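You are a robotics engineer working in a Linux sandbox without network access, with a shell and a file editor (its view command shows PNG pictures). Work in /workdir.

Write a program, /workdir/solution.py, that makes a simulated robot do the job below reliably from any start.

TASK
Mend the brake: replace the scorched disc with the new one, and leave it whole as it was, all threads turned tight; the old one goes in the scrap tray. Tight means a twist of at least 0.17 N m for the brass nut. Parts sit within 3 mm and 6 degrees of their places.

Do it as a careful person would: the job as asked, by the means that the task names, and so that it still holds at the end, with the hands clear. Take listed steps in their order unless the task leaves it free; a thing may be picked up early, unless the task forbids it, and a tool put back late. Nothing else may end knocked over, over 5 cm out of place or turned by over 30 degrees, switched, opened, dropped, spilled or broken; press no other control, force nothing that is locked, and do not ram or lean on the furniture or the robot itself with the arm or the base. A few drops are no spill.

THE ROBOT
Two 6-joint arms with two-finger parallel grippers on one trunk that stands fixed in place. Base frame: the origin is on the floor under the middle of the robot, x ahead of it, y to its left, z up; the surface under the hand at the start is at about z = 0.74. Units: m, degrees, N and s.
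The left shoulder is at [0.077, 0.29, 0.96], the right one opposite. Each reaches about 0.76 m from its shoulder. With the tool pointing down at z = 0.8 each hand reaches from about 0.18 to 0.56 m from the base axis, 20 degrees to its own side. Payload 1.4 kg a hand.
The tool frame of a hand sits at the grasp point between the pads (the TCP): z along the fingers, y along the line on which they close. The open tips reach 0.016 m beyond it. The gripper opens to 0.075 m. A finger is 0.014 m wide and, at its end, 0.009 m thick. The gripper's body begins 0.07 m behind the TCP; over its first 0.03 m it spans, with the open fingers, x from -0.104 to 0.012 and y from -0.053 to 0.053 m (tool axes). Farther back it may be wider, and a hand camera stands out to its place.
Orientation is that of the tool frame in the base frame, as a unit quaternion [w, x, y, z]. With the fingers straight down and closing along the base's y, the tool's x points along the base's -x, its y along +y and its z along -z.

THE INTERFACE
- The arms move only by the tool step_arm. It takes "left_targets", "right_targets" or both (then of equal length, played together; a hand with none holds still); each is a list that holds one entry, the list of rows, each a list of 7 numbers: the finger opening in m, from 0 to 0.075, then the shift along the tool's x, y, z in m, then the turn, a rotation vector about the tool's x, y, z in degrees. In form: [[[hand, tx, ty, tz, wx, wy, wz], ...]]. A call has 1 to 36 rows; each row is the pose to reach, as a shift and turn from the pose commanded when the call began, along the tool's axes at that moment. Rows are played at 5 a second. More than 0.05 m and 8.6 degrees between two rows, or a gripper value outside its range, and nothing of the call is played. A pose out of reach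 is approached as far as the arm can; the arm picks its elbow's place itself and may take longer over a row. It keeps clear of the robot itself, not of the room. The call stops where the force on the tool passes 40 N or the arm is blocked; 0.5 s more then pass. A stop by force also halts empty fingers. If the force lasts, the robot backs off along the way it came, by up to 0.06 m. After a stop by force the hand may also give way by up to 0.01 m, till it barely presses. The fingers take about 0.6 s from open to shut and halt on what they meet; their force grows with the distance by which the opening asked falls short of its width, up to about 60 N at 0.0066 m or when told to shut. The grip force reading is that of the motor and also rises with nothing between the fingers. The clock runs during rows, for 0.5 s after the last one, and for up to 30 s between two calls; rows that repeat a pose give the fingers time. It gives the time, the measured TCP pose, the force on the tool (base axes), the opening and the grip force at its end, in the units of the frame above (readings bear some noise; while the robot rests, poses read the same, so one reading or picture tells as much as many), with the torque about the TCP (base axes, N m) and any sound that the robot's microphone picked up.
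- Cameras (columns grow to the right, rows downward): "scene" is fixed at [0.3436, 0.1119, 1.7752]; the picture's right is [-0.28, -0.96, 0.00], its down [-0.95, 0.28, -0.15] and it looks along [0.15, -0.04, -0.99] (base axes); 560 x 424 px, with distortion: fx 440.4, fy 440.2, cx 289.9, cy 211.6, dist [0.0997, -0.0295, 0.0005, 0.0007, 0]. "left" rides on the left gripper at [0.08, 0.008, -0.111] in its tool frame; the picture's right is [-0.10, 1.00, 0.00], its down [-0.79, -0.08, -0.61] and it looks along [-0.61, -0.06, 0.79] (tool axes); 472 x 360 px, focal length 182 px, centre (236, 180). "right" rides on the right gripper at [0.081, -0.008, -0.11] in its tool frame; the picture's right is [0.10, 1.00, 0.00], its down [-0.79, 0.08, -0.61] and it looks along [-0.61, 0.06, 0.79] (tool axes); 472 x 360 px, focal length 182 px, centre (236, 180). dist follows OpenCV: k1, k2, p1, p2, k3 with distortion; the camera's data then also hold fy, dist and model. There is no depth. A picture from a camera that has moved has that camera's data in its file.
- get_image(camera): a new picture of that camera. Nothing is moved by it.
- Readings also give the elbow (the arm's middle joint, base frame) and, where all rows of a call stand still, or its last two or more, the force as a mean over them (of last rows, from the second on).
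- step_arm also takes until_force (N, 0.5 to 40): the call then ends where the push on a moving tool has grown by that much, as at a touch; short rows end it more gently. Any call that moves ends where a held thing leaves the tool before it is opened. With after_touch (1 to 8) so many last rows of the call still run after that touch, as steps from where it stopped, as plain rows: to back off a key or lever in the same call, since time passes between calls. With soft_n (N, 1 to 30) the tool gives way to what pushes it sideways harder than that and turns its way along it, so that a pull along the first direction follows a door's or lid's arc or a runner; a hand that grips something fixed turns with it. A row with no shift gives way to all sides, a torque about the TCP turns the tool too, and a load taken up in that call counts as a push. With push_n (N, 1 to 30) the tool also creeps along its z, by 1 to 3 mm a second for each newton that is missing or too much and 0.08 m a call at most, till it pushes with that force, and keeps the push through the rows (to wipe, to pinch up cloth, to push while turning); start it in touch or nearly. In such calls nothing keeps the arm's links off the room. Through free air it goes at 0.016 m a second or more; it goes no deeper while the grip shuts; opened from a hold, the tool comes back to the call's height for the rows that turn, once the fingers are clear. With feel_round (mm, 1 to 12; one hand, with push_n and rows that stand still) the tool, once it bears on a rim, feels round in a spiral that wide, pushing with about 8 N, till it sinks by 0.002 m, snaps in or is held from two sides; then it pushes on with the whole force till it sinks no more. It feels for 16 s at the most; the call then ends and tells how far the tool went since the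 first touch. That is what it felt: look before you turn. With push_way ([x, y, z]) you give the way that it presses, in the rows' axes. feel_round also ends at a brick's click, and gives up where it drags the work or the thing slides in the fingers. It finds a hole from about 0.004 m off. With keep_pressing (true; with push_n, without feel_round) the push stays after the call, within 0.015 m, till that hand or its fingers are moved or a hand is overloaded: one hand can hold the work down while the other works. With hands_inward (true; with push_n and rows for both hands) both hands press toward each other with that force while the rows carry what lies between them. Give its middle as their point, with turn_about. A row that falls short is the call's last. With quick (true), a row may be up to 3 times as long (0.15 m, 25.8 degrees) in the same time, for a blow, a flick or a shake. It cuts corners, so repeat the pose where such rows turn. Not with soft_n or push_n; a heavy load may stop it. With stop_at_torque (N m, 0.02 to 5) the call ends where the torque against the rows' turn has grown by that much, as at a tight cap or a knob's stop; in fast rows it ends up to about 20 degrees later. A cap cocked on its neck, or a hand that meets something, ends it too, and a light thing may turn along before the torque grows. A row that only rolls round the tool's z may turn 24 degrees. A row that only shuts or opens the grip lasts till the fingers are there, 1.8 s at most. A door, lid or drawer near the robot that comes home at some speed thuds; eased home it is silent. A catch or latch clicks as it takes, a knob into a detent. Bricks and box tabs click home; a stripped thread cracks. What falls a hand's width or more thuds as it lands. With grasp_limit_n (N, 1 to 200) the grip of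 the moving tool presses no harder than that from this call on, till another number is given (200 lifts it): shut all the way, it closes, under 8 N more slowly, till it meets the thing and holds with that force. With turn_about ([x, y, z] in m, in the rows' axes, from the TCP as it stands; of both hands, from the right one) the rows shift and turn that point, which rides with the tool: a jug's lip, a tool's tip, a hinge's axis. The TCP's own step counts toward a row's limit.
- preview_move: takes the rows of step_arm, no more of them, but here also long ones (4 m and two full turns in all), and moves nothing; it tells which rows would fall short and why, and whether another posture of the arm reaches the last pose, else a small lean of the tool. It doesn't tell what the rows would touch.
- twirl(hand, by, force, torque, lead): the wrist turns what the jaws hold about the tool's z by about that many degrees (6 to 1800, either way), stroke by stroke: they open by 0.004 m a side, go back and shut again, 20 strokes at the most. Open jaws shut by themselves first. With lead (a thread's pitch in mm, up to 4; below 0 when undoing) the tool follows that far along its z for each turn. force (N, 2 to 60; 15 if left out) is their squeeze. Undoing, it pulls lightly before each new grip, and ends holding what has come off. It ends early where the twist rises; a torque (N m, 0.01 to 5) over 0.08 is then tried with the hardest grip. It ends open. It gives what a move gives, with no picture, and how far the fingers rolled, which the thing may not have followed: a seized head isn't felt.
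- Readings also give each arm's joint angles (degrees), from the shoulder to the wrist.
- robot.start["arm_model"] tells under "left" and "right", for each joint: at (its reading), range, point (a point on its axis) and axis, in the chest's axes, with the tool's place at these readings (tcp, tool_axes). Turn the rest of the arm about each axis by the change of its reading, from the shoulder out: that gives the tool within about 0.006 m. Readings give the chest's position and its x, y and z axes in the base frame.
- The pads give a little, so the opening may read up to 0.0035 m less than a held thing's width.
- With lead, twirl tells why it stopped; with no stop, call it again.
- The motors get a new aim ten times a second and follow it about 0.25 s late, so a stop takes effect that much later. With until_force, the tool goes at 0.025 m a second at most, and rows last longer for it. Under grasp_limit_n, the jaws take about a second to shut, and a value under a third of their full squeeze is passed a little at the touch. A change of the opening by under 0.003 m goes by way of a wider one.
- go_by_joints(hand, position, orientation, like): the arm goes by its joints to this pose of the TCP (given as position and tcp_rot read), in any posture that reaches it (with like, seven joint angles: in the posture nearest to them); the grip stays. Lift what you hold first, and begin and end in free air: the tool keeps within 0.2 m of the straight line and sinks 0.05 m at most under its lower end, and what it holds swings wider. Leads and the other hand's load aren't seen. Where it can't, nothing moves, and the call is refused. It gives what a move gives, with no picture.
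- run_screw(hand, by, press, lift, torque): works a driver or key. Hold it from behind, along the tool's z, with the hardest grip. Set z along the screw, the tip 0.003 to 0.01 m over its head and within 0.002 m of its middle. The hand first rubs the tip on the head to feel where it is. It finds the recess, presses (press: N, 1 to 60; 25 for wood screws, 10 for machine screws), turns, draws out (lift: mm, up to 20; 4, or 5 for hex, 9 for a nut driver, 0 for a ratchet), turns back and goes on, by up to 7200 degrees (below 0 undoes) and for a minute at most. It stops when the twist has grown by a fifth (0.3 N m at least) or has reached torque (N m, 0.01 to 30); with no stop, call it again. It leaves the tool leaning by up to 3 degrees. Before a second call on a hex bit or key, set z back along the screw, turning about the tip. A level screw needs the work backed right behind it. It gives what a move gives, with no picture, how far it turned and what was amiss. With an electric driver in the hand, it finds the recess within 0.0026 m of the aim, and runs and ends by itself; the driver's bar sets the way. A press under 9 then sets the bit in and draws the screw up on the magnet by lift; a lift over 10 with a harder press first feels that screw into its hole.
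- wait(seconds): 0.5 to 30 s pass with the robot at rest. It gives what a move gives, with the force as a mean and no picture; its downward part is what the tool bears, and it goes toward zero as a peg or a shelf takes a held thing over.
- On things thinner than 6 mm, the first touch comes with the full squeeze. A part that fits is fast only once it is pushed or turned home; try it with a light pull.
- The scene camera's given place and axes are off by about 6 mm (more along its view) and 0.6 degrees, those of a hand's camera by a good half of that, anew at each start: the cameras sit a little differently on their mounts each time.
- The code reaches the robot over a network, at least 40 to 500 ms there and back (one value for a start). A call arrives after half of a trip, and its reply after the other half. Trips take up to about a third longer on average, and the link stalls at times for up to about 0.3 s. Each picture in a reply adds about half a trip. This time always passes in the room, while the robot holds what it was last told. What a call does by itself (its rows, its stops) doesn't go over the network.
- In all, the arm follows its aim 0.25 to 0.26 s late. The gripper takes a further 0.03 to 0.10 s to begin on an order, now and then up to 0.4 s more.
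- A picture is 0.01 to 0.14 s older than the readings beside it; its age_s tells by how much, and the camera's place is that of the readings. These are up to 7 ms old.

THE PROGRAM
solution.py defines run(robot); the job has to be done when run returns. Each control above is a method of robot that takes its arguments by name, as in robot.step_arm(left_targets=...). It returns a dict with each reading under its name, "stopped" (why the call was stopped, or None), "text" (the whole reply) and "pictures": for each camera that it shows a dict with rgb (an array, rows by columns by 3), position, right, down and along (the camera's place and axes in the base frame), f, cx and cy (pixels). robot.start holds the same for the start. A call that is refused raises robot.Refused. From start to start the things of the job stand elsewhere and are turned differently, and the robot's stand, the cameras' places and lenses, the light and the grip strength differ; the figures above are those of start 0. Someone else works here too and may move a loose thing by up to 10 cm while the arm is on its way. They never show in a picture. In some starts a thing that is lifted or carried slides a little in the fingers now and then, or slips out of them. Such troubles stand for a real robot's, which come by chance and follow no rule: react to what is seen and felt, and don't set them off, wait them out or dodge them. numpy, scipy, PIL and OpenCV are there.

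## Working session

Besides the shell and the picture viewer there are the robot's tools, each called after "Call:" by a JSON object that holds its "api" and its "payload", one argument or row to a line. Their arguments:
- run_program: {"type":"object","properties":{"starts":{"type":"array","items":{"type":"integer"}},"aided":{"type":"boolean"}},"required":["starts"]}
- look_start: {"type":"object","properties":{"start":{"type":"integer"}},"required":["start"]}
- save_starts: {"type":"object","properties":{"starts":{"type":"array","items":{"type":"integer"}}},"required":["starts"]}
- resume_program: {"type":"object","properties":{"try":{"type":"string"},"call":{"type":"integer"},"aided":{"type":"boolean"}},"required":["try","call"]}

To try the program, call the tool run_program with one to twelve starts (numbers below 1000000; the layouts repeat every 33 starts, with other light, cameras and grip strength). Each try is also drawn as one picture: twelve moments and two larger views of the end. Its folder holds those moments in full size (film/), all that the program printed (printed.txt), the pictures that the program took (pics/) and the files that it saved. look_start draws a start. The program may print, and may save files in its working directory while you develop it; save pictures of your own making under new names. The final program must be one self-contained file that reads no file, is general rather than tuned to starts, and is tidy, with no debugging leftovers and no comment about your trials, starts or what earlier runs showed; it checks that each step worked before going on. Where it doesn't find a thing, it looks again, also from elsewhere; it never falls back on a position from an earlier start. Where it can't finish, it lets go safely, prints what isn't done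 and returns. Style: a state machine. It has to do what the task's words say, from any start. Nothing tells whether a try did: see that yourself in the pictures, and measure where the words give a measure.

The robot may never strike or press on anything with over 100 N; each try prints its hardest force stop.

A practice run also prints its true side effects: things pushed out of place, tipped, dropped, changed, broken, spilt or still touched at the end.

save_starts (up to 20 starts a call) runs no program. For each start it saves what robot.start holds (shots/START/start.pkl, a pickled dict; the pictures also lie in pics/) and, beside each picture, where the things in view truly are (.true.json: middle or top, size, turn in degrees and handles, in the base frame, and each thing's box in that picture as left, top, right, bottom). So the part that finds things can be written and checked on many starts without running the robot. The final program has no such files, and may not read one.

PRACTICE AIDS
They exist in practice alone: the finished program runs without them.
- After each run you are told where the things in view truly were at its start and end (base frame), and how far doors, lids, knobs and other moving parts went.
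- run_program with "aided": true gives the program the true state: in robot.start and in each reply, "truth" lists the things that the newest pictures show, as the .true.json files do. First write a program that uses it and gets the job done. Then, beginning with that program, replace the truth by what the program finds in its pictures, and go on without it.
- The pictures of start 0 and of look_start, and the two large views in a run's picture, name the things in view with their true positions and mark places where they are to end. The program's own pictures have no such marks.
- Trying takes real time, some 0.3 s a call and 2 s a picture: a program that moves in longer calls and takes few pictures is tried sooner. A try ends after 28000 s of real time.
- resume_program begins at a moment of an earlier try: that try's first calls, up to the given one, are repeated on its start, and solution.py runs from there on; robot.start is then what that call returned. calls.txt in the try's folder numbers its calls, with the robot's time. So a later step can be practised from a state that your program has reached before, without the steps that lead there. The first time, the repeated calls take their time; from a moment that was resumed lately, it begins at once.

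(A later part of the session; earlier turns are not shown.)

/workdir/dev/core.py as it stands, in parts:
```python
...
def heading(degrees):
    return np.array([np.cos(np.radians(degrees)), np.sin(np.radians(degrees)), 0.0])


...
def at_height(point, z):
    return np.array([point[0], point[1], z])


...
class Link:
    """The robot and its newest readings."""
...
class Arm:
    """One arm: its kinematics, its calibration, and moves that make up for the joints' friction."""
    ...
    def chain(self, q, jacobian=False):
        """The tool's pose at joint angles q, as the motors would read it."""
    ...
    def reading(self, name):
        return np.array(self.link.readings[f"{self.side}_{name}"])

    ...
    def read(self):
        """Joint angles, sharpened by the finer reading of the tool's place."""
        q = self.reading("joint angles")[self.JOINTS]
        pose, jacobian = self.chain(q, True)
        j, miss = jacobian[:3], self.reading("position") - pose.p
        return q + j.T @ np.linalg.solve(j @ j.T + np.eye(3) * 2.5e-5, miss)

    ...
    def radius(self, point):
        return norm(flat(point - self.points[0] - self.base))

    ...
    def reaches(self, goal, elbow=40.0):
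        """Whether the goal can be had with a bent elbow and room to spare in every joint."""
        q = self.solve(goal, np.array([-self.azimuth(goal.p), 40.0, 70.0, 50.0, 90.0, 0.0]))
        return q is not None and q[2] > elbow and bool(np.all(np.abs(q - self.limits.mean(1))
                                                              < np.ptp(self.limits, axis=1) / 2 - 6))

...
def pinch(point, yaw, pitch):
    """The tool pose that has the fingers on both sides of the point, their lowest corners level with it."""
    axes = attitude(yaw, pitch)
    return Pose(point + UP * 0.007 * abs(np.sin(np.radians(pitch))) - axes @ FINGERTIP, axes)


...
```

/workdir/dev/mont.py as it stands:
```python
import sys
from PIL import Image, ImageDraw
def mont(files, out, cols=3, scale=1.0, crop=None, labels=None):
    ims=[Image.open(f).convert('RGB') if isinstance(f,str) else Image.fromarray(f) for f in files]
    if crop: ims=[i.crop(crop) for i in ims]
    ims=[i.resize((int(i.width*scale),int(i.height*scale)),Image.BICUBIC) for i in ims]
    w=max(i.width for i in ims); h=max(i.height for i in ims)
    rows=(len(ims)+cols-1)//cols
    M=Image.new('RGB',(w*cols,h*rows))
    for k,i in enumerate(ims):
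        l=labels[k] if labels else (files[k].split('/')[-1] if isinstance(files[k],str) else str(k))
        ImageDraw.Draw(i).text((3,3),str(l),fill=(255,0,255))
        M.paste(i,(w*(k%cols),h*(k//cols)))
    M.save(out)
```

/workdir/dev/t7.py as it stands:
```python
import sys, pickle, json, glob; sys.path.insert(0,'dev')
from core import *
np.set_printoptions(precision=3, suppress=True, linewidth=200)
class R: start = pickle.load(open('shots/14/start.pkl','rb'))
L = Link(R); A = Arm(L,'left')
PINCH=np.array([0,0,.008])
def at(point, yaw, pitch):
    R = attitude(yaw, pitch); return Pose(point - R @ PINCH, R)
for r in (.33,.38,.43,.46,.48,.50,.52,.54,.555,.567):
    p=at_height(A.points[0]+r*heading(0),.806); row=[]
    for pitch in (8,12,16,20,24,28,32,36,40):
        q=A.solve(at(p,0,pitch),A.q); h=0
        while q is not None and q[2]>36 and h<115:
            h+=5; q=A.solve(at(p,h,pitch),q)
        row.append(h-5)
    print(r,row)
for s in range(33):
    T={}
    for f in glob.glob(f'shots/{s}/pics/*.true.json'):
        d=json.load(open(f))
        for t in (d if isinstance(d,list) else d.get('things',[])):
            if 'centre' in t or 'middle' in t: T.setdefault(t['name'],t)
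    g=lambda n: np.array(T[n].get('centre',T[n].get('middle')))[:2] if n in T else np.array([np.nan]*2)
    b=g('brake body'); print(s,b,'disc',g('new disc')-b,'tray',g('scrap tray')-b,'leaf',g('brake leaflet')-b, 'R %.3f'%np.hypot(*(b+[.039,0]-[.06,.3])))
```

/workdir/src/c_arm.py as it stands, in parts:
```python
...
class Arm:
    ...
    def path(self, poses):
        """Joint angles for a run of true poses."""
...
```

View /tmp/m.png

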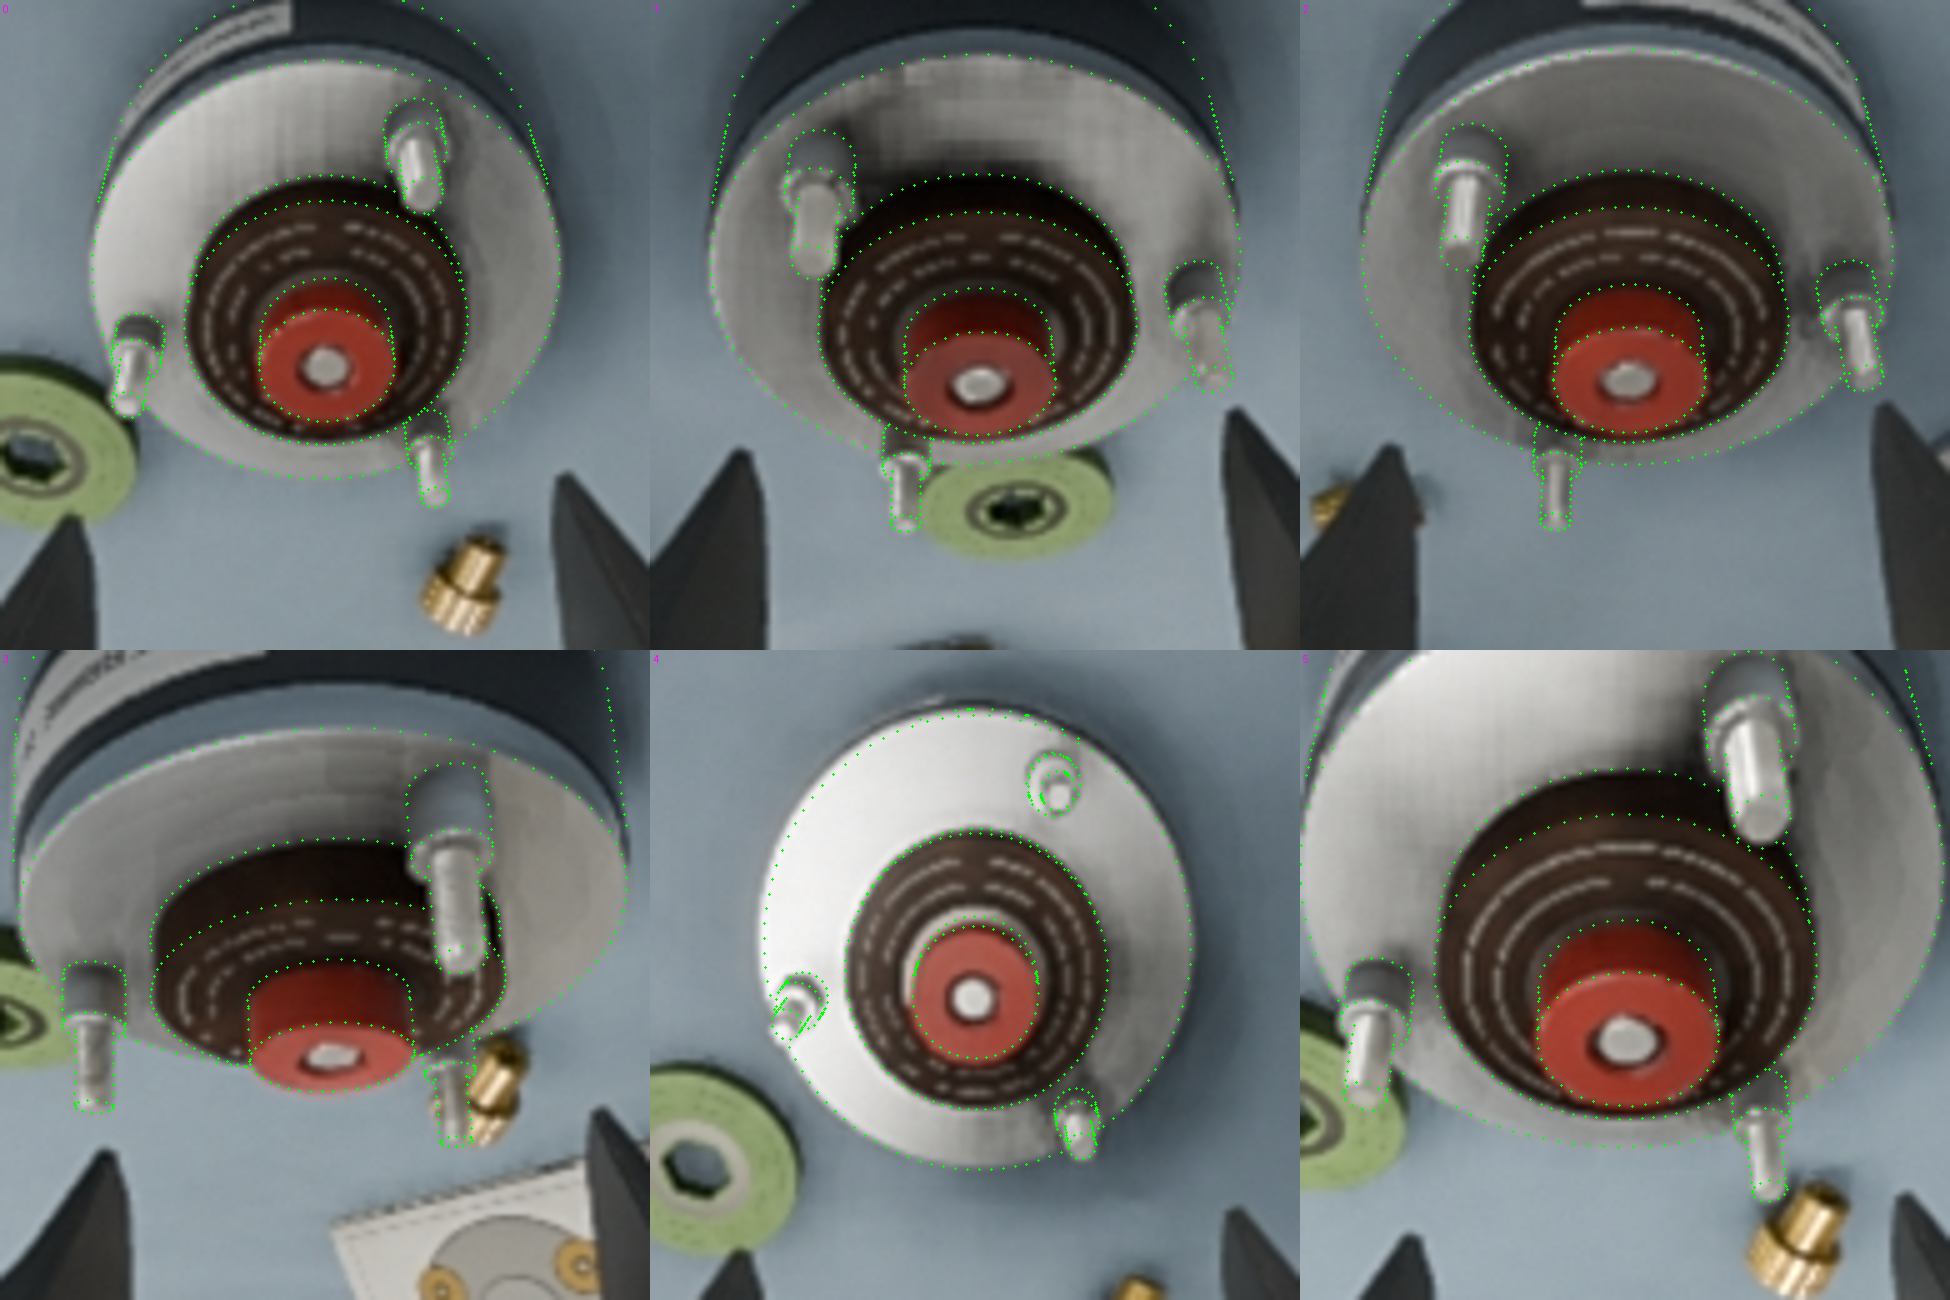

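```bash
cd /workdir; for r in 010_start1 010_start23 010_start14 010_start5; do echo == $r; cat runs/$r/printed.txt | cut -c1-600 | tail -12; done; python3 dev/t7.py | tail -33
```

```text
== 010_start1
  File "solution.py", line 653, in unscrew
    A.move(pinch(p + UP * .03, end, pitch)); self.see_brake()
    ~~~~~~^^^^^^^^^^^^^^^^^^^^^^^^^^^^^^^^^
  File "solution.py", line 466, in move
    return self.follow(poses[1:], **options)
           ~~~~~~~~~~~^^^^^^^^^^^^^^^^^^^^^^
  File "solution.py", line 458, in follow
    commands = self.lead(self.path(poses), force)
                         ~~~~~~~~~^^^^^^^
  File "solution.py", line 389, in path
    raise Trouble(f"the {self.side} arm does not reach {np.round(pose.p, 3)}")
<run_path>.Trouble: the left arm does not reach [0.485 0.011 0.85 ]
== 010_start23
  File "solution.py", line 670, in main
    pitch, depth = J.unscrew(k, step); checkpoint(J, 'holding nut')
                   ~~~~~~~~~^^^^^^^^^
  File "solution.py", line 644, in unscrew
    A.follow(arc(p, p + UP * (end - lo) / 360e3, lo, end, pitch, 5 if first else step), settle=1, free=False, force=-UP * 10 if first else None, **({} if first else Q)); show('turned %d' % turned, A, pinch(p, end, pitch))
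    ~~~~~~~~^^^^^^^^^^^^^^^^^^^^^^^^^^^^^^^^^^^^^^^^^^^^^^^^^^^^^^^^^^^^^^^^^^^^^^^^^^^^^^^^^^^^^^^^^^^^^^^^^^^^^^^^^^^^^^^^^^^^^^^^^^^^^^^^^^^^^^^^^^^^^^^^^^^^^^^^^^^^
  File "solution.py", line 458, in follow
    commands = self.lead(self.path(poses), force)
                         ~~~~~~~~~^^^^^^^
  File "solution.py", line 389, in path
    raise Trouble(f"the {self.side} arm does not reach {np.round(pose.p, 3)}")
<run_path>.Trouble: the left arm does not reach [0.54 0.05 0.82]
== 010_start14
== 010_start5
0 [0.505 0.11 ] disc [-0.111 -0.136] tray [ 0.004 -0.26 ] leaf [nan nan] R 0.520
1 [0.505 0.06 ] disc [-0.033 -0.122] tray [-0.027 -0.282] leaf [nan nan] R 0.540
2 [0.505 0.06 ] disc [ 0.046 -0.103] tray [-0.022 -0.225] leaf [nan nan] R 0.540
3 [0.505 0.06 ] disc [-0.11   0.061] tray [-0.04  -0.138] leaf [nan nan] R 0.540
4 [0.505 0.06 ] disc [-0.03   0.127] tray [ 0.011 -0.179] leaf [nan nan] R 0.540
5 [0.455 0.21 ] disc [-0.053 -0.106] tray [-0.035 -0.248] leaf [nan nan] R 0.443
6 [0.505 0.11 ] disc [ 0.113 -0.193] tray [-0.061 -0.16 ] leaf [nan nan] R 0.520
7 [0.505 0.11 ] disc [-0.074 -0.137] tray [ 0.023 -0.272] leaf [nan nan] R 0.520
8 [0.505 0.06 ] disc [-0.028 -0.169] tray [ 0.065 -0.302] leaf [nan nan] R 0.540
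9 [0.505 0.21 ] disc [-0.1  0. ] tray [-0.073 -0.264] leaf [nan nan] R 0.492
10 [0.455 0.16 ] disc [-0.107 -0.143] tray [-0.058 -0.29 ] leaf [nan nan] R 0.456
11 [0.505 0.11 ] disc [-0.098 -0.138] tray [ 0.051 -0.198] leaf [nan nan] R 0.520
12 [0.405 0.16 ] disc [ 0.06  -0.117] tray [ 0.107 -0.261] leaf [ 0.302 -0.021] R 0.409
13 [0.555 0.16 ] disc [-0.109  0.007] tray [-0.057 -0.186] leaf [nan nan] R 0.552
14 [0.405 0.16 ] disc [ 0.018 -0.099] tray [-0.004 -0.268] leaf [nan nan] R 0.409
15 [0.405 0.16 ] disc [-0.122 -0.034] tray [-0.034 -0.213] leaf [nan nan] R 0.409
16 [0.555 0.16 ] disc [ 0.085 -0.104] tray [-0.014 -0.312] leaf [nan nan] R 0.552
17 [0.505 0.11 ] disc [ 0.07  -0.166] tray [ 0.132 -0.296] leaf [nan nan] R 0.520
18 [0.555 0.16 ] disc [ 0.031 -0.128] tray [-0.054 -0.28 ] leaf [nan nan] R 0.552
19 [0.505 0.16 ] disc [-0.093 -0.266] tray [ 0.033 -0.228] leaf [nan nan] R 0.504
20 [0.505 0.11 ] disc [-0.049 -0.15 ] tray [-0.01  -0.296] leaf [nan nan] R 0.520
21 [0.455 0.21 ] disc [ 0.067 -0.167] tray [ 0.024 -0.319] leaf [nan nan] R 0.443
22 [0.405 0.16 ] disc [-0.097 -0.116] tray [ 0.058 -0.24 ] leaf [0.28  0.118] R 0.409
23 [0.555 0.11 ] disc [-0.08  -0.127] tray [ 0.027 -0.313] leaf [nan nan] R 0.567
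24 [0.505 0.11 ] disc [ 0.188 -0.054] tray [ 0.115 -0.177] leaf [nan nan] R 0.520
25 [0.505 0.21 ] disc [ 0.033 -0.123] tray [-0.041 -0.26 ] leaf [nan nan] R 0.492
26 [0.455 0.16 ] disc [ 0.171 -0.035] tray [ 0.046 -0.155] leaf [nan nan] R 0.456
27 [0.455 0.16 ] disc [-0.147 -0.112] tray [-0.053 -0.323] leaf [nan nan] R 0.456
28 [0.505 0.11 ] disc [-0.049 -0.186] tray [ 0.092 -0.279] leaf [nan nan] R 0.520
29 [0.555 0.21 ] disc [ 0.006 -0.154] tray [ 0.046 -0.274] leaf [nan nan] R 0.542
30 [0.505 0.11 ] disc [-0.001 -0.144] tray [ 0.111 -0.288] leaf [nan nan] R 0.520
31 [0.505 0.11 ] disc [-0.071 -0.322] tray [ 0.037 -0.164] leaf [nan nan] R 0.520
32 [0.505 0.11 ] disc [ 0.072 -0.176] tray [-0.059 -0.294] leaf [nan nan] R 0.520
```

```bash
cd /workdir; grep -n -E "truth [A-Za-z]|pull|CHECK|>>|over|down|turned 2" runs/010_start14/dev.txt | cut -c1-200 | sed -n 1,90p
```

```text
2:2    truth D 423 61 744 y-16 | P 405 160 788 y-90 | N 444 160 798 y-90 | N 386 194 798 y-90 | N 386 126 798 y-90 | B 405 160 767 y-90 | T 401 -108 754 y-148
25:18    truth N 386 126 798 y-51
29:21 turned 240 t 38.8 p [382.1 121.9 815.5] [-0.6 -0.1 -1.1 -0.1  0.1 -0.8] F [-4.7, 2.0, 0.1] M [0.1, -0.18, -0.02] op 0.0229 24.5 lag [-0.3  1.  -1.1  1.2 -0.5  1.3]
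32:24    truth N 386 126 799 y148
39:29    truth N 386 126 800 y-12
46:34    truth N 385 193 798 y-90 | N 386 126 800 y-172
53:39    truth N 386 126 801 y27
60:44    truth N 386 126 801 y-134
67:49    truth N 386 126 802 y65
74:54    truth N 386 126 802 y-96
81:60    truth N 386 126 803 y104
88:65    truth N 386 126 803 y-56
92:67 turned 2040 t 144.5 p [382.5 121.1 820.7] [-0.5 -0.   1.  -0.2  0.1 -0.6] F [-4.9, 1.4, -0.4] M [-0.01, -0.2, -0.06] op 0.0225 24.0 lag [-0.2  1.3 -1.   0.9 -0.4  1.2]
95:70    truth N 386 126 804 y144
99:72 turned 2240 t 156.5 p [382.6 121.4 820.7] [-0.5  0.1  0.4 -0.2 -0.2 -0.4] F [-3.1, 3.0, 0.6] M [0.02, -0.03, -0.07] op 0.0229 24.5 lag [-0.3  1.4 -1.3  1.2 -0.5  1. ]
100:73 pull t 157.8 p [381.8 122.7 824.2] [-1.3  1.4  3.9  0.2  0.3 -0. ] F [-0.5, 0.4, -3.2] M [-0.1, -0.01, -0.01] op 0.0229 24.2 lag [-0.2 -1.4 -1.2  1.   0.5  0.7]
103:77    truth N 386 126 804 y-16
107:79 turned 2440 t 170.7 p [382.8 122.3 820.4] [-0.1  0.9 -0.2  0.1 -0.1 -0.9] F [-4.3, 1.9, 0.3] M [0.01, -0.02, -0.05] op 0.0228 22.9 lag [-0.2  1.2 -1.1  1.1 -0.7  1.5]
108:80 pull t 172.1 p [381.1 121.9 824.8] [-1.8  0.6  4.2  0.2  0.5 -0.1] F [-0.4, 0.9, -2.2] M [-0.01, -0.05, -0.06] op 0.0228 23.3 lag [ 0.3 -1.5 -1.   0.8 -0.5  0.6]
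111:84    truth N 386 126 804 y-179
115:86 turned 2640 t 185.1 p [382.8 121.6 820. ] [-0.1  0.6 -0.6  0.2  0.3 -0.7] F [-4.6, 3.0, 0.2] M [0.0, -0.04, -0.05] op 0.0227 24.4 lag [-0.2  0.8 -0.6  0.6 -0.6  1.3]
116:87 pull t 186.5 p [382.6 121.6 825.7] [-0.4  0.6  5.1 -0.1  0.1 -0.3] F [-0.1, -0.1, -3.1] M [0.07, -0.08, -0.06] op 0.0227 24.6 lag [ 0.4 -1.3 -1.1  1.1 -0.4  0.9]
117:89    truth N 385 126 834 y20 t1
119:89 CHECKPOINT holding nut
120:90 over t 192.5 p [309.3 272.3 787.1] [-2.4  1.9 -2.6  0.   0.7 -0.3] F [0.1, -0.4, 0.3] M [0.04, 0.06, 0.02] op 0.0227 24.4 lag [-0.1  0.7  0.8 -0.8 -0.5 -0.2]
121:91    truth N 315 270 771 y-57 t1
122:92 down t 194.8 p [312.5 270.9 768.8] [ 0.8  0.6 -0.8  0.3  0.1  0. ] F [-0.7, 2.0, 8.8] M [0.0, 0.02, 0.0] op 0.0227 23.6 lag [ 0.3  1.4  1.2 -1.5  0.3  0.6]
123:93    truth N 319 268 753 y-57
125:96 CHECKPOINT parked
138:106    truth N 385 193 798 y-50
142:108 turned 240 t 222.2 p [382.3 190.2 817. ] [-0.9  0.4  0.4 -0.   0.4 -0.8] F [-4.9, 1.4, -0.1] M [0.03, -0.15, -0.06] op 0.0229 24.5 lag [-0.2  1.  -0.8  0.6 -0.5  1.4]
145:111    truth N 385 193 799 y149
152:116    truth N 385 193 800 y-12
159:121    truth N 385 193 800 y-173
166:126    truth N 385 193 801 y25
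173:132    truth N 385 193 801 y-134
180:137    truth N 385 193 802 y65
187:142    truth N 385 193 802 y-95
194:147    truth N 385 193 803 y105
201:153    truth N 385 193 803 y-56
205:156 turned 2040 t 330.7 p [382.4 190.8 820.2] [-0.5  0.7  0.5  0.2 -0.1 -0.7] F [-4.9, 1.9, -0.1] M [0.06, -0.1, -0.06] op 0.0228 23.8 lag [-0.3  1.2 -1.   0.9 -0.8  1.2]
208:159    truth N 385 193 804 y143
212:161 turned 2240 t 342.6 p [382.3 191.  821.1] [-0.5  0.6  0.8 -0.2 -0.  -0.4] F [-3.6, 0.9, -1.5] M [0.01, -0.03, -0.02] op 0.0227 24.1 lag [-0.1  1.4 -1.1  1.  -0.4  1.2]
213:162 pull t 344.0 p [380.7 191.9 826.5] [-2.1  1.5  6.3  0.1  0.2 -0.1] F [-0.6, 0.6, -2.5] M [-0.08, -0.02, -0.04] op 0.0227 24.0 lag [ 0.4 -0.9 -1.3  0.8  0.5  0.8]
214:164    truth N 386 194 836 y-18 t1
216:164 CHECKPOINT holding nut
217:165 over t 349.9 p [311.5 325.4 787.8] [-0.1  0.7 -1.5  0.2  0.7  0.2] F [0.6, -0.4, 1.0] M [0.02, 0.04, 0.04] op 0.0227 23.7 lag [-0.3  0.6  1.2 -1.  -0.6 -0.6]
218:166    truth N 319 322 771 y-94 t1
219:167 down t 352.2 p [311.  325.5 769.5] [-0.7  0.8  0.2 -0.1 -0.   0.2] F [-1.0, -0.9, 8.9] M [0.06, 0.06, 0.04] op 0.0227 24.1 lag [-0.   1.9  0.9 -1.5 -0.4 -0.5]
220:168    truth N 319 322 753 y-94 t1 | O 405 160 774 y-90
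221:171    truth N 319 322 753 y-94
222:171 CHECKPOINT parked
235:181    truth N 444 160 798 y-50
239:184 turned 240 t 381.3 p [441.9 157.9 817.1] [ 0.3  0.9  0.5  0.1  0.1 -0.7] F [-5.2, 2.8, -0.1] M [0.08, -0.12, -0.08] op 0.0226 24.3 lag [-0.2  1.1 -0.8  0.8 -0.6  1.4]
242:187    truth N 444 160 799 y150
249:192    truth N 444 160 800 y-11
256:198    truth P 406 158 788 y-80 | N 445 165 800 y-178 | B 406 157 767 y-80
263:204    truth N 445 164 801 y23 | B 407 158 767 y-80
270:209    truth N 445 164 801 y-136
277:214    truth N 445 164 802 y64
284:219    truth N 445 164 802 y-95
291:224    truth N 445 164 803 y106
298:231    truth N 445 164 803 y-55
302:233 turned 2040 t 489.2 p [443.3 161.8 821.1] [ 1.3  0.9  1.4  0.3 -0.4 -0.7] F [-6.3, 2.0, 0.4] M [0.12, -0.2, -0.08] op 0.0227 22.7 lag [-0.3  1.2 -0.8  0.9 -1.   1.2]
305:236    truth N 445 164 804 y144
309:238 turned 2240 t 500.7 p [443.9 161.6 821.2] [ 1.8  0.4  0.9 -0.3 -0.1 -0.3] F [-5.3, 1.4, 1.2] M [0.01, 0.0, 0.0] op 0.0228 23.9 lag [-0.   1.  -0.6  0.8 -0.4  1. ]
310:239 pull t 502.1 p [442.4 162.5 824.5] [ 0.4  1.3  4.3  0.1  0.4 -0. ] F [-0.1, 0.6, -2.9] M [-0.03, -0.02, -0.05] op 0.0228 24.1 lag [ 0.5 -1.7 -0.6  0.7  0.6  0.7]
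313:243    truth N 445 165 804 y-17
317:245 turned 2440 t 515.4 p [443.4 161.5 821.2] [ 1.6 -0.3  0.6 -0.2 -0.3 -0.5] F [-4.9, 0.8, 0.2] M [0.04, -0.05, -0.05] op 0.0227 23.3 lag [-0.2  1.1 -0.8  1.2 -0.5  1.2]
318:246 pull t 516.8 p [441.1 162.4 824.9] [-0.7  0.5  4.3  0.1  0.4 -0.2] F [0.2, -0.1, -1.9] M [-0.03, -0.04, -0.03] op 0.0227 23.2 lag [ 0.3 -1.5 -0.9  0.8  0.6  0.8]
321:250    truth N 525 148 751 y125 t71
325:252 turned 2640 t 530.4 p [441.9 160.3 821.9] [-0.2 -0.9  1.3 -0.6  0.3 -0.5] F [-5.3, 1.1, -0.1] M [0.01, -0.03, -0.03] op 0.0001 33.9 lag [-0.1  1.  -0.6  0.5  0.   1.2]
326:253 pull t 531.8 p [442.2 160.8 826.6] [ 0.1 -0.4  6.  -0.2  0.6 -0.2] F [-0.1, 0.5, -2.4] M [-0.05, -0.02, 0.0] op 0.0001 34.1 lag [ 0.4 -1.7 -0.2  0.2  1.   0.8]
329:255 CHECKPOINT holding nut
330:256 over t 537.7 p [309.7 379.2 786.2] [-2.1  0.1 -3.4 -0.3  0.6  0. ] F [1.3, -0.3, 1.3] M [-0.01, 0.04, 0.08] op 0.0001 34.1 lag [-0.2  0.6  0.8 -0.6 -0.6 -0.4]
332:258 down t 539.8 p [310.  379.2 763.9] [-1.8  0.2 -5.7 -0.1  0.5 -0. ] F [0.2, 0.7, 2.0] M [-0.03, 0.04, -0.01] op 0.0001 33.6 lag [ 0.4  0.5  0.8 -0.5  0.6  0.7]
333:259    truth O 407 158 774 y-81
335:262 CHECKPOINT parked
342:268    truth P 407 158 789 y-80
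344:270    truth P 406 158 796 y-81
346:272    truth P 404 160 829 y-81 t1 | O 407 158 774 y-81
347:272 CHECKPOINT holding plate
348:273 over t 558.5 p [419.7 323.4 783.4] [-2.   3.6 -1.7  0.2  0.5  0.3] F [0.1, 0.2, 0.7] M [0.02, 0.07, 0.09] op 0.041 49.8 lag [-0.3  1.   0.8 -0.8 -0.6 -0.5]
349:274    truth P 424 322 767 y-77 t1 | retaining collar 407 158 784 y-80
350:275 down t 560.8 p [422.2 318.2 764.6] [ 0.5 -1.6 -0.5  0.1 -0.3 -0.2] F [1.5, 1.0, 4.4] M [0.14, 0.17, -0.05] op 0.041 49.3 lag [ 0.   1.6  0.7 -0.8 -0.6  0.4]
351:276    truth P 427 316 749 y-78
359:291 CHECKPOINT open
```

```bash
cd /workdir; grep -n -B12 -A25 "CHECKPOINT holding nut" runs/010_start5/dev.txt | cut -c1-220 | head -80
```

```text
99-71 turned 2240 t 181.4 p [433.1 171.6 819.8] [ 0.1 -0.5 -0.4  0.  -0.2 -0.5] F [-4.0, 0.9, -0.1] M [0.01, -0.06, -0.05] op 0.0231 24.4 lag [-0.4  1.1 -1.1  1.2 -0.7  0.9]
100-72 pull t 183.1 p [431.5 172.1 824.3] [-1.5 -0.   4.   0.3  0.4  0.2] F [-0.3, -1.0, -2.9] M [0.05, -0.04, -0.05] op 0.0231 24.5 lag [-0.4 -1.6 -0.9  0.6 -0.7  0.2]
101-75 real 28
102-75 at t 190.6 p [435.8 179.9 819.5] [ 0.8  1.6 -1.1  0.4 -0.1 -0.2] F [-4.1, 2.7, -0.1] M [-0.04, 0.0, 0.03] op 0.0447 0.0 lag [ 0.3  1.  -0.8  0.7  0.2 -0.4]
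103-76    truth N 436 243 798 y-90 | N 436 176 804 y-16
104-76 look q 0.56 surprise [ 0.   0.   0.5  0.  -0.2 -0. ] B [452.7 209.4] 0.1 off [ 0.3  1.1 -0.6 -0.9  0.3 -1.8] local 0.0 play 0.12
105-76 trim t 190.6 p [435.8 179.9 819.9] [ 1.   1.4 -0.7  0.4 -0.1 -0.2] F [-4.1, 2.7, -0.1] M [-0.04, 0.0, 0.03] op 0.0447 0.0 lag [ 0.3  1.  -0.8  0.7  0.2 -0.4]
106-77 grip t 193.3 p [435.8 179.8 820.8] [ 0.9  1.3  0.2  0.4  0.1 -0.4] F [-3.9, 1.5, 1.2] M [-0.01, -0.01, 0.01] op 0.023 23.9 lag [ 0.3  0.9 -0.5  0.2  0.2 -0.2]
107-78 turned 2440 t 197.7 p [432.8 171.9 821.1] [-0.  -0.4  0.5 -0.1 -0.2 -0.2] F [-3.6, 0.2, 0.3] M [-0.02, -0.01, -0.05] op 0.023 24.4 lag [-0.3  1.2 -1.1  1.  -0.5  0.7]
108-79 pull t 199.4 p [433.  172.7 826.7] [0.2 0.4 6.1 0.  0.1 0.3] F [0.7, -0.4, -2.2] M [-0.05, -0.04, -0.01] op 0.023 24.4 lag [-0.2 -1.3 -0.8  0.7  0.6  0.3]
109-81    truth N 435 176 834 y-176 t1
110-81 look q 0.49 surprise [ 0.   0.   2.7 -5.   1.5 -0.1] B [451.8 204.2] 0.6 off [ 0.   1.1 -0.9 -0.5  0.3 -2.1] local 2.5 play 0.13
111:81 CHECKPOINT holding nut
112-82    truth 
113-82 look q 0.38 surprise [ 0.   0.   5.6 -4.   0.7 -0. ] B [451.4 204.4] 0.4 off [-0.3  1.1 -1.  -0.3  0.3 -2.4] local 8.0 play 0.13
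114-82 nut q 0.59 mouth-stud [ 1.7  7.8 35.4] tilt 0.5 held [ 0.1 -0.3 31.3]
115-82 === offset [0. 0. 0.]
116-85    truth N 433 171 806 y103 t1
117-85 look q 0.28 surprise [ 0.   0.   6.7 -1.8  3.3 -0.1] B [453.4 207.7] 0.9 off [-0.2  1.1 -0.9 -0.3  0.2 -2.3] local 14.7 play 0.13
118-85 nut q 0.64 mouth-stud [ 0.3 -3.  13.9] tilt 1.4 held [-0.4 -0.2 31.4]
119-88 hover t 215.4 p [428.2 171.7 836.7] [ 0.6 -2.  10.  -0.2 -0.7 -0.3] F [-5.3, 0.9, 12.2] M [0.06, 0.04, 0.01] op 0.023 24.1 lag [-0.5  1.9  1.1 -1.2  0.6 -0.5]
120-89    truth N 434 171 806 y103 t1
121-89 look q 0.30 surprise [ 0.   0.  10.  -3.1  3.2 -0.1] B [457.1 205.9] -0.6 off [-0.3  1.1 -0.8 -0.3  0.1 -2.4] local 24.6 play 0.13
122-89 nut q 0.63 mouth-stud [-1.6 -1.  23. ] tilt 1.4 held [-0.5 -0.3 31.6]
123-90 down t 220.4 p [444.6 169.3 835.2] [14.4 -3.2 13.4 -0.6 -3.2  0.2] F [-4.1, 0.4, 18.0] M [0.36, -0.1, 0.04] op 0.023 23.8 lag [-0.2  3.2  2.5  0.1  0.2  0.4]
124-91    truth N 448 169 802 y102 t19
125-91 look q 0.28 surprise [ 0.   0.   1.5 -3.5  1.  -0. ] B [457.6 205.4] -1.9 off [-0.3  1.  -0.7 -0.3  0.  -2.4] local 26.0 play 0.13
126-91 nut q 0.35 mouth-stud [16.6 -4.1 13.6] tilt 3.7 held [-0.8 -1.  31.4]
127-92 cw t 226.2 p [450.2 164.1 831.9] [  8.8 -14.2  10.3  -2.9  -1.2   0.5] F [-5.7, -1.0, 13.1] M [0.01, 0.05, 0.1] op 0.0226 24.3 lag [-0.2  2.3  1.7  0.5  2.8 -1.5]
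128-93    truth N 450 159 799 y-17 t21
129-93 look q 0.15 surprise [ 0.   0.  -0.3 -0.7 -1.9  0. ] B [456.7 206.9] -0.7 off [-0.4  0.8 -0.5 -0.3 -0.1 -2.5] local 25.5 play 0.13
130-93 nut q 0.32 mouth-stud [ 10.  -17.6   8.5] tilt 3.1 held [-1.5 -0.6 31.4]
131-94 pull t 228.7 p [449.8 162.6 833.1] [  8.7 -17.4   4.6  -3.3  -2.   -0.8] F [2.4, -5.5, 5.2] M [0.05, 0.09, 0.11] op 0.0226 24.0 lag [-1.2 -0.9  1.6  2.6  3.  -0.6]
132-95    truth N 450 159 799 y-18 t21
133-95 === offset [2. 0. 0.]
134-98    truth N 443 159 798 y102 t21
135-98 look q 0.21 surprise [0.  0.  4.8 0.1 1.7 0. ] B [458.6 213. ] -0.4 off [-0.5  0.7 -0.3 -0.2 -0.1 -2.5] local 30.1 play 0.13
136-98 nut q 0.33 mouth-stud [ 10.8 -19.7  14.8] tilt 4.0 held [-2.1 -0.8 31.3]
```

```bash
cd /workdir; cat > /tmp/t.py <<'E'
import sys,pickle; sys.path.insert(0,'dev')
from mont import mont
L=pickle.load(open('runs/010_start5/log.pkl','rb'))
ims=[L[i][2]['pictures']['left']['rgb'] for i in (76,81,82,85)]
L=pickle.load(open('runs/010_start14/log.pkl','rb'))
ims+=[L[i][2]['pictures']['left']['rgb'] for i in (89,91,270,272,274)]
mont(ims,'/tmp/m.png',cols=3,scale=1.4)
E
python3 /tmp/t.py
```

```text
(no output)
```

View /tmp/m.png

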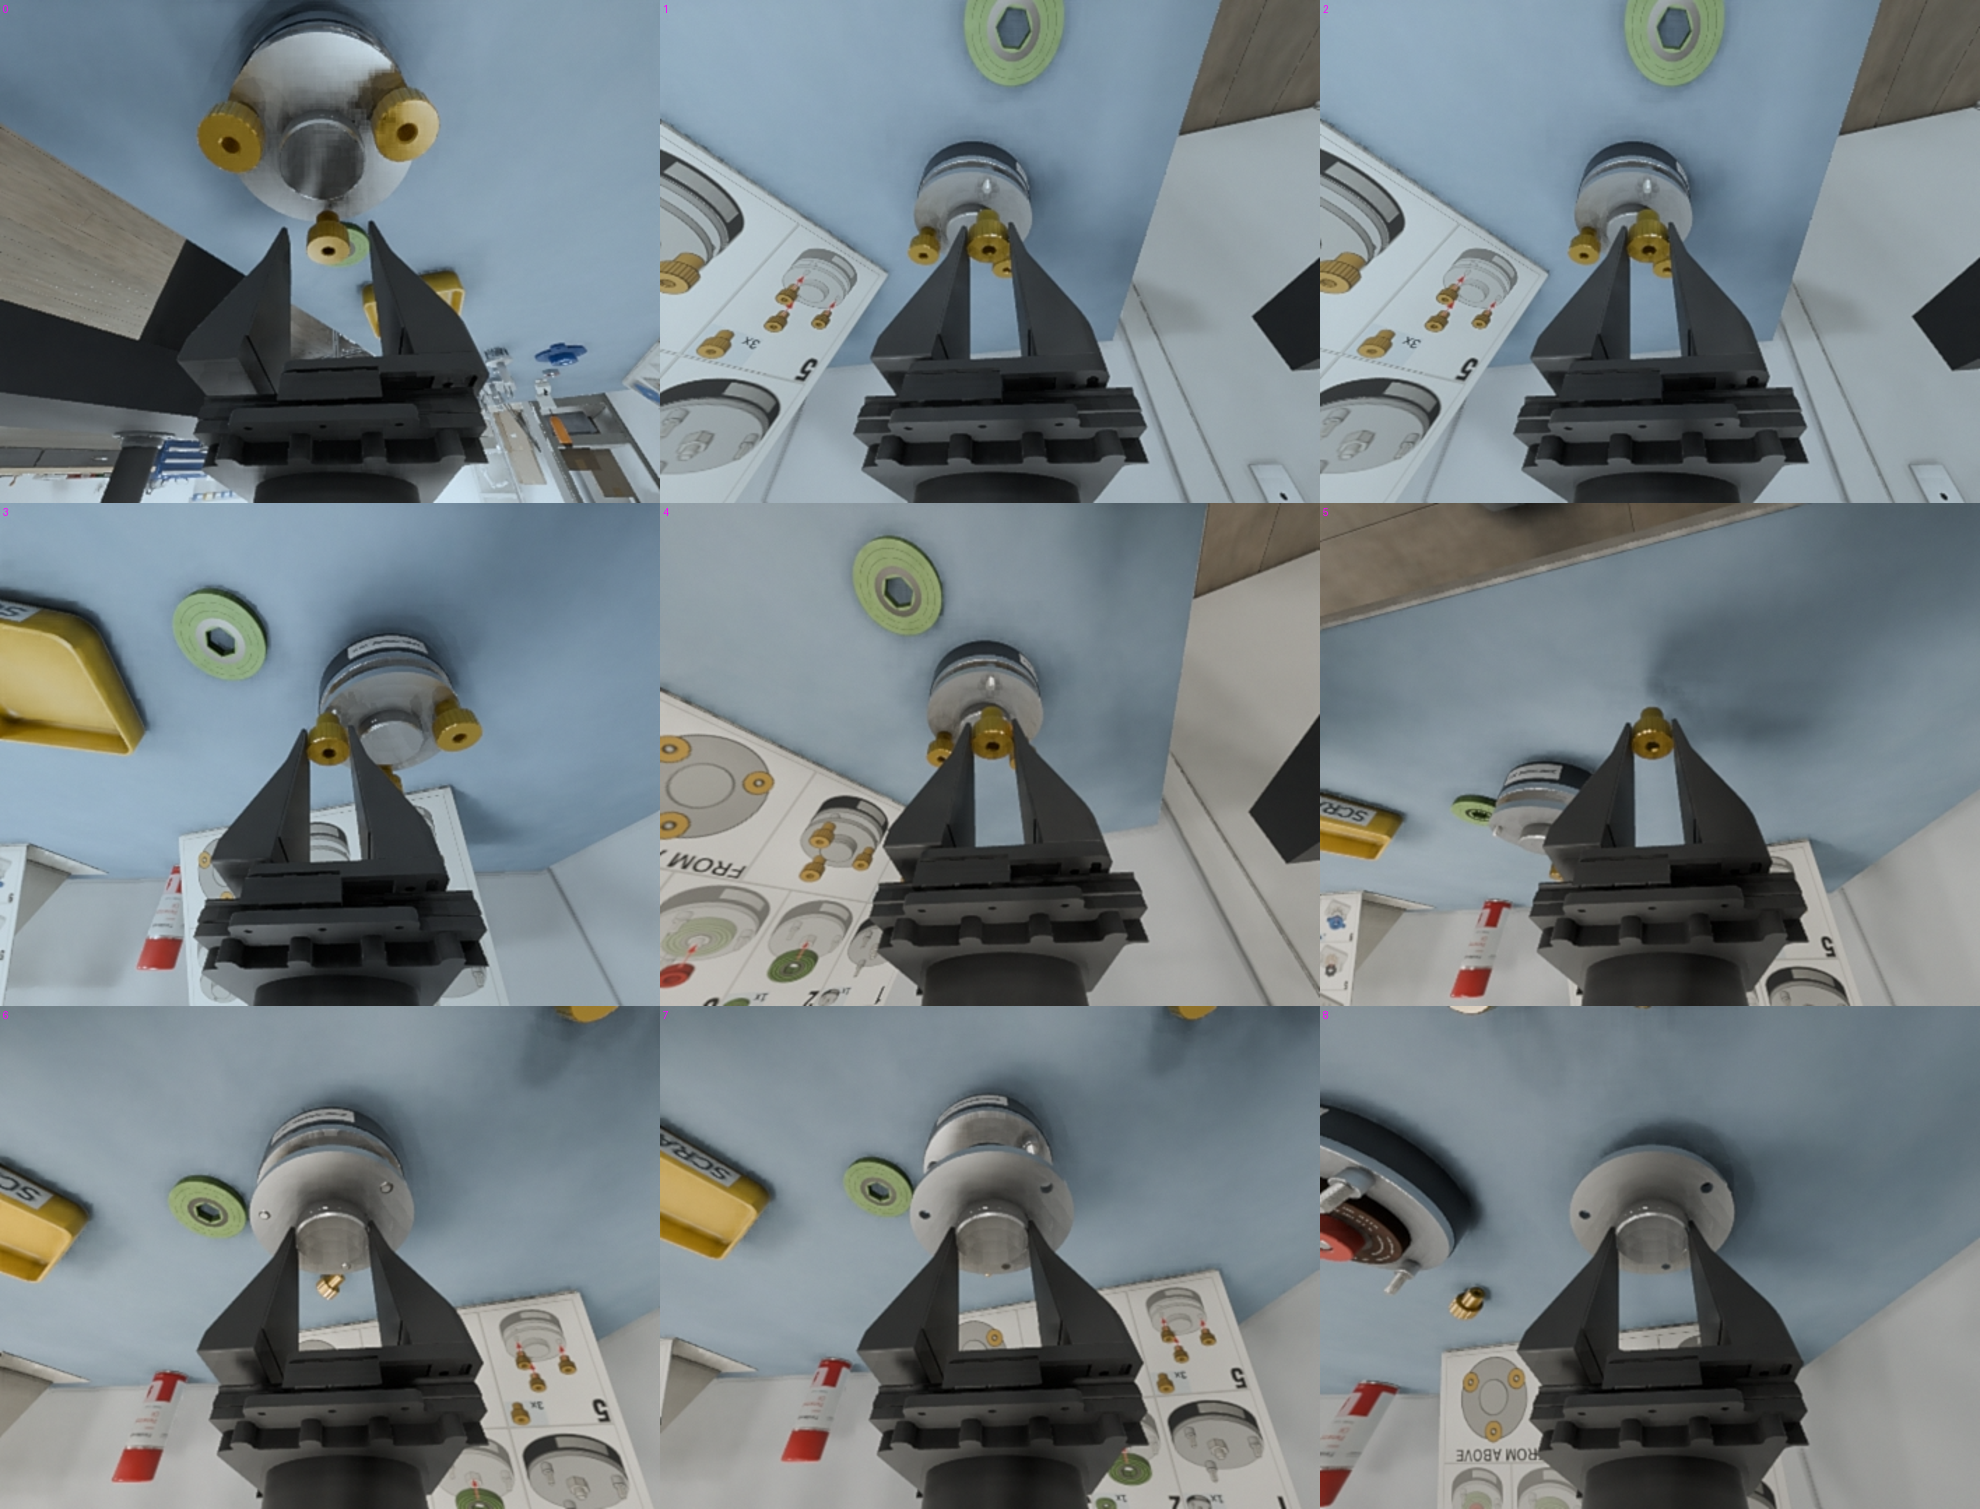

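```bash
cd /workdir; cat > /tmp/t.py <<'E'
import sys, pickle, json, glob; sys.path.insert(0,'dev')
from core import *
np.set_printoptions(precision=3, suppress=True, linewidth=200)
class R: start = pickle.load(open('shots/14/start.pkl','rb'))
L = Link(R); A = Arm(L,'left'); B=Arm(L,'right')
print(A.points[0],B.points[0],A.limits)
for z in (.741,.78,.82):
  for el in (40,30,22):
    row=[]
    for pitch in (-20,0,12,20,28,36,40,44,48,52):
        r=.3
        while A.reaches(pinch(at_height(A.points[0]+(r+.005)*heading(0),z),0,pitch),el): r+=.005
        row.append(round(r,3))
    print(z,el,row)
for s in range(33):
    T={}
    for f in glob.glob(f'shots/{s}/pics/*.true.json'):
        for t in json.load(open(f))['things']:
            if 'centre' in t: T.setdefault(t['name'],np.array(t['centre']))
    print(s,'disc',T['new disc'][:2],'%.3f %.3f'%(A.radius(T['new disc']),B.radius(T['new disc'])),'tray',T['scrap tray'][:2],'%.3f %.3f'%(A.radius(T['scrap tray']),B.radius(T['scrap tray'])))
E
python3 /tmp/t.py
```

```text
[0.06  0.3   0.919] [ 0.06  -0.3    0.919] [[-148.  173.]
 [ -88.  118.]
 [   2.  175.]
 [ -88.   88.]
 [   2.  178.]
 [-118.  118.]]
0.741 40 [0.385, 0.475, 0.53, 0.565, 0.6, 0.635, 0.65, 0.665, 0.68, 0.695]
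0.741 30 [0.385, 0.485, 0.535, 0.575, 0.61, 0.645, 0.66, 0.675, 0.69, 0.705]
0.741 22 [0.385, 0.485, 0.54, 0.575, 0.615, 0.645, 0.665, 0.68, 0.695, 0.705]
0.78 40 [0.375, 0.47, 0.525, 0.56, 0.595, 0.63, 0.65, 0.665, 0.68, 0.695]
0.78 30 [0.375, 0.48, 0.53, 0.57, 0.605, 0.64, 0.655, 0.675, 0.69, 0.705]
0.78 22 [0.375, 0.485, 0.535, 0.575, 0.61, 0.645, 0.66, 0.675, 0.695, 0.705]
0.82 40 [0.35, 0.465, 0.515, 0.555, 0.59, 0.625, 0.645, 0.66, 0.675, 0.69]
0.82 30 [0.35, 0.47, 0.525, 0.56, 0.6, 0.635, 0.65, 0.67, 0.685, 0.7]
0.82 22 [0.35, 0.47, 0.53, 0.565, 0.6, 0.64, 0.655, 0.675, 0.69, 0.705]
0 disc [ 0.394 -0.026] 0.467 0.432 tray [ 0.509 -0.15 ] 0.636 0.474
1 disc [ 0.472 -0.062] 0.548 0.476 tray [ 0.478 -0.222] 0.669 0.425
2 disc [ 0.551 -0.043] 0.599 0.554 tray [ 0.483 -0.165] 0.629 0.444
3 disc [0.395 0.121] 0.380 0.538 tray [ 0.465 -0.078] 0.554 0.462
4 disc [0.475 0.187] 0.430 0.640 tray [ 0.516 -0.119] 0.619 0.491
5 disc [0.402 0.104] 0.394 0.529 tray [ 0.42  -0.038] 0.494 0.445
6 disc [ 0.618 -0.083] 0.677 0.599 tray [ 0.444 -0.05 ] 0.520 0.458
7 disc [ 0.431 -0.027] 0.495 0.461 tray [ 0.528 -0.162] 0.658 0.488
8 disc [ 0.477 -0.109] 0.584 0.459 tray [ 0.57  -0.242] 0.744 0.513
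9 disc [0.405 0.21 ] 0.357 0.616 tray [ 0.432 -0.054] 0.514 0.446
10 disc [0.348 0.017] 0.404 0.428 tray [ 0.397 -0.13 ] 0.546 0.378
11 disc [ 0.407 -0.028] 0.478 0.441 tray [ 0.556 -0.088] 0.630 0.540
12 disc [0.465 0.043] 0.480 0.531 tray [ 0.512 -0.101] 0.604 0.494
13 disc [0.446 0.167] 0.408 0.606 tray [ 0.498 -0.026] 0.546 0.517
14 disc [0.423 0.061] 0.435 0.512 tray [ 0.401 -0.108] 0.532 0.391
15 disc [0.283 0.126] 0.283 0.481 tray [ 0.371 -0.053] 0.471 0.397
16 disc [0.64  0.056] 0.629 0.681 tray [ 0.541 -0.152] 0.660 0.503
17 disc [ 0.575 -0.056] 0.626 0.570 tray [ 0.637 -0.186] 0.754 0.588
18 disc [0.586 0.032] 0.590 0.622 tray [ 0.501 -0.12 ] 0.609 0.476
19 disc [ 0.412 -0.106] 0.537 0.402 tray [ 0.538 -0.068] 0.603 0.531
20 disc [ 0.456 -0.04 ] 0.522 0.474 tray [ 0.495 -0.186] 0.652 0.450
21 disc [0.522 0.043] 0.529 0.576 tray [ 0.479 -0.109] 0.586 0.461
22 disc [0.308 0.044] 0.356 0.424 tray [ 0.463 -0.08 ] 0.554 0.459
23 disc [ 0.475 -0.017] 0.522 0.502 tray [ 0.582 -0.203] 0.725 0.531
24 disc [0.693 0.056] 0.678 0.726 tray [ 0.62  -0.067] 0.670 0.607
25 disc [0.538 0.087] 0.523 0.615 tray [ 0.464 -0.05 ] 0.535 0.475
26 disc [0.626 0.125] 0.592 0.708 tray [0.501 0.005] 0.531 0.536
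27 disc [0.308 0.048] 0.354 0.427 tray [ 0.402 -0.163] 0.576 0.369
28 disc [ 0.456 -0.076] 0.546 0.455 tray [ 0.597 -0.169] 0.713 0.553
29 disc [0.561 0.056] 0.557 0.615 tray [ 0.601 -0.064] 0.652 0.590
30 disc [ 0.504 -0.034] 0.556 0.518 tray [ 0.616 -0.178] 0.733 0.569
31 disc [ 0.434 -0.212] 0.634 0.384 tray [ 0.542 -0.054] 0.598 0.541
32 disc [ 0.577 -0.066] 0.633 0.568 tray [ 0.446 -0.184] 0.619 0.403
```

```bash
cd /workdir; cat > /tmp/t.py <<'E'
import sys, pickle, re; sys.path.insert(0,'dev')
from core import *
np.set_printoptions(precision=2, suppress=True, linewidth=200)
for run in ('010_start14','010_start7','010_start10'):
    LL=pickle.load(open(f'runs/{run}/log.pkl','rb'))
    class R: start = LL[0][2]
    A=Arm(Link(R),'left'); X=[];Y=[]
    for l in open(f'runs/{run}/dev.txt'):
        m=re.match(r'(\d+) .* lag \[(.*)\]',l)
        if not m: continue
        i=int(m[1]); lag=np.array(m[2].split(),float)
        while LL[i][0]!='step_arm': i-=1
        A.link.readings=LL[i][2]; q=A.read(); J=A.chain(q,True)[1]
        tau=np.degrees(J[:3]).T@A.reading('wrist_force')+J[3:].T@A.reading('moment')
        X.append(lag);Y.append(-np.degrees(tau/A.STIFFNESS))
    X=np.array(X);Y=np.array(Y)
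    print(run,len(X),'slope',np.array([np.polyfit(X[:,k],Y[:,k],1)[0] for k in range(6)]),'mean',(Y-X).mean(0),'std',(Y-X).std(0))
    print([l for l in LL[5][2]['text'].split('\n')][:12] if run=='010_start14' else '')
E
python3 /tmp/t.py
```

```text
010_start14 186 slope [ 0.42  0.07  0.9  -3.79  0.53  1.34] mean [-0.12 -1.09 -0.19 -4.98  0.   -0.42] std [0.21 0.87 0.37 3.69 0.66 0.56]
['clock: 12.0', 'left_position: [0.3904, 0.1577, 0.8549]', 'left_tcp_rot: [0.136, -0.323, 0.935, 0.043]', 'left_wrist_force: [-3.0, 2.3, -0.7]', 'left_mean force: [-3.67, 2.64, -0.55]', 'left_moment: [-0.06, -0.02, -0.05]', 'left_opening: 0.0752', 'left_finger_force: 0.0', 'left_joint angles: [23.9, 21.4, 0.0, 107.1, 43.2, 104.2, 61.0]', 'left_elbow: [0.165, 0.2513, 1.2046]', 'right_position: [0.2668, -0.048, 0.9656]', 'right_tcp_rot: [-0.001, -0.007, 1.0, 0.005]']
010_start7 269 slope [ 0.6   0.09  0.68 -3.2  -0.04  2.45] mean [-0.05 -1.42 -0.33 -8.32 -0.01 -0.36] std [0.24 0.98 0.71 5.27 0.89 1.18]

010_start10 125 slope [ 0.42  0.82  1.02 -3.08  0.65  0.61] mean [-0.08 -1.02 -0.25 -4.55  0.05  0.04] std [0.24 0.94 0.4  4.41 0.75 1.06]
```

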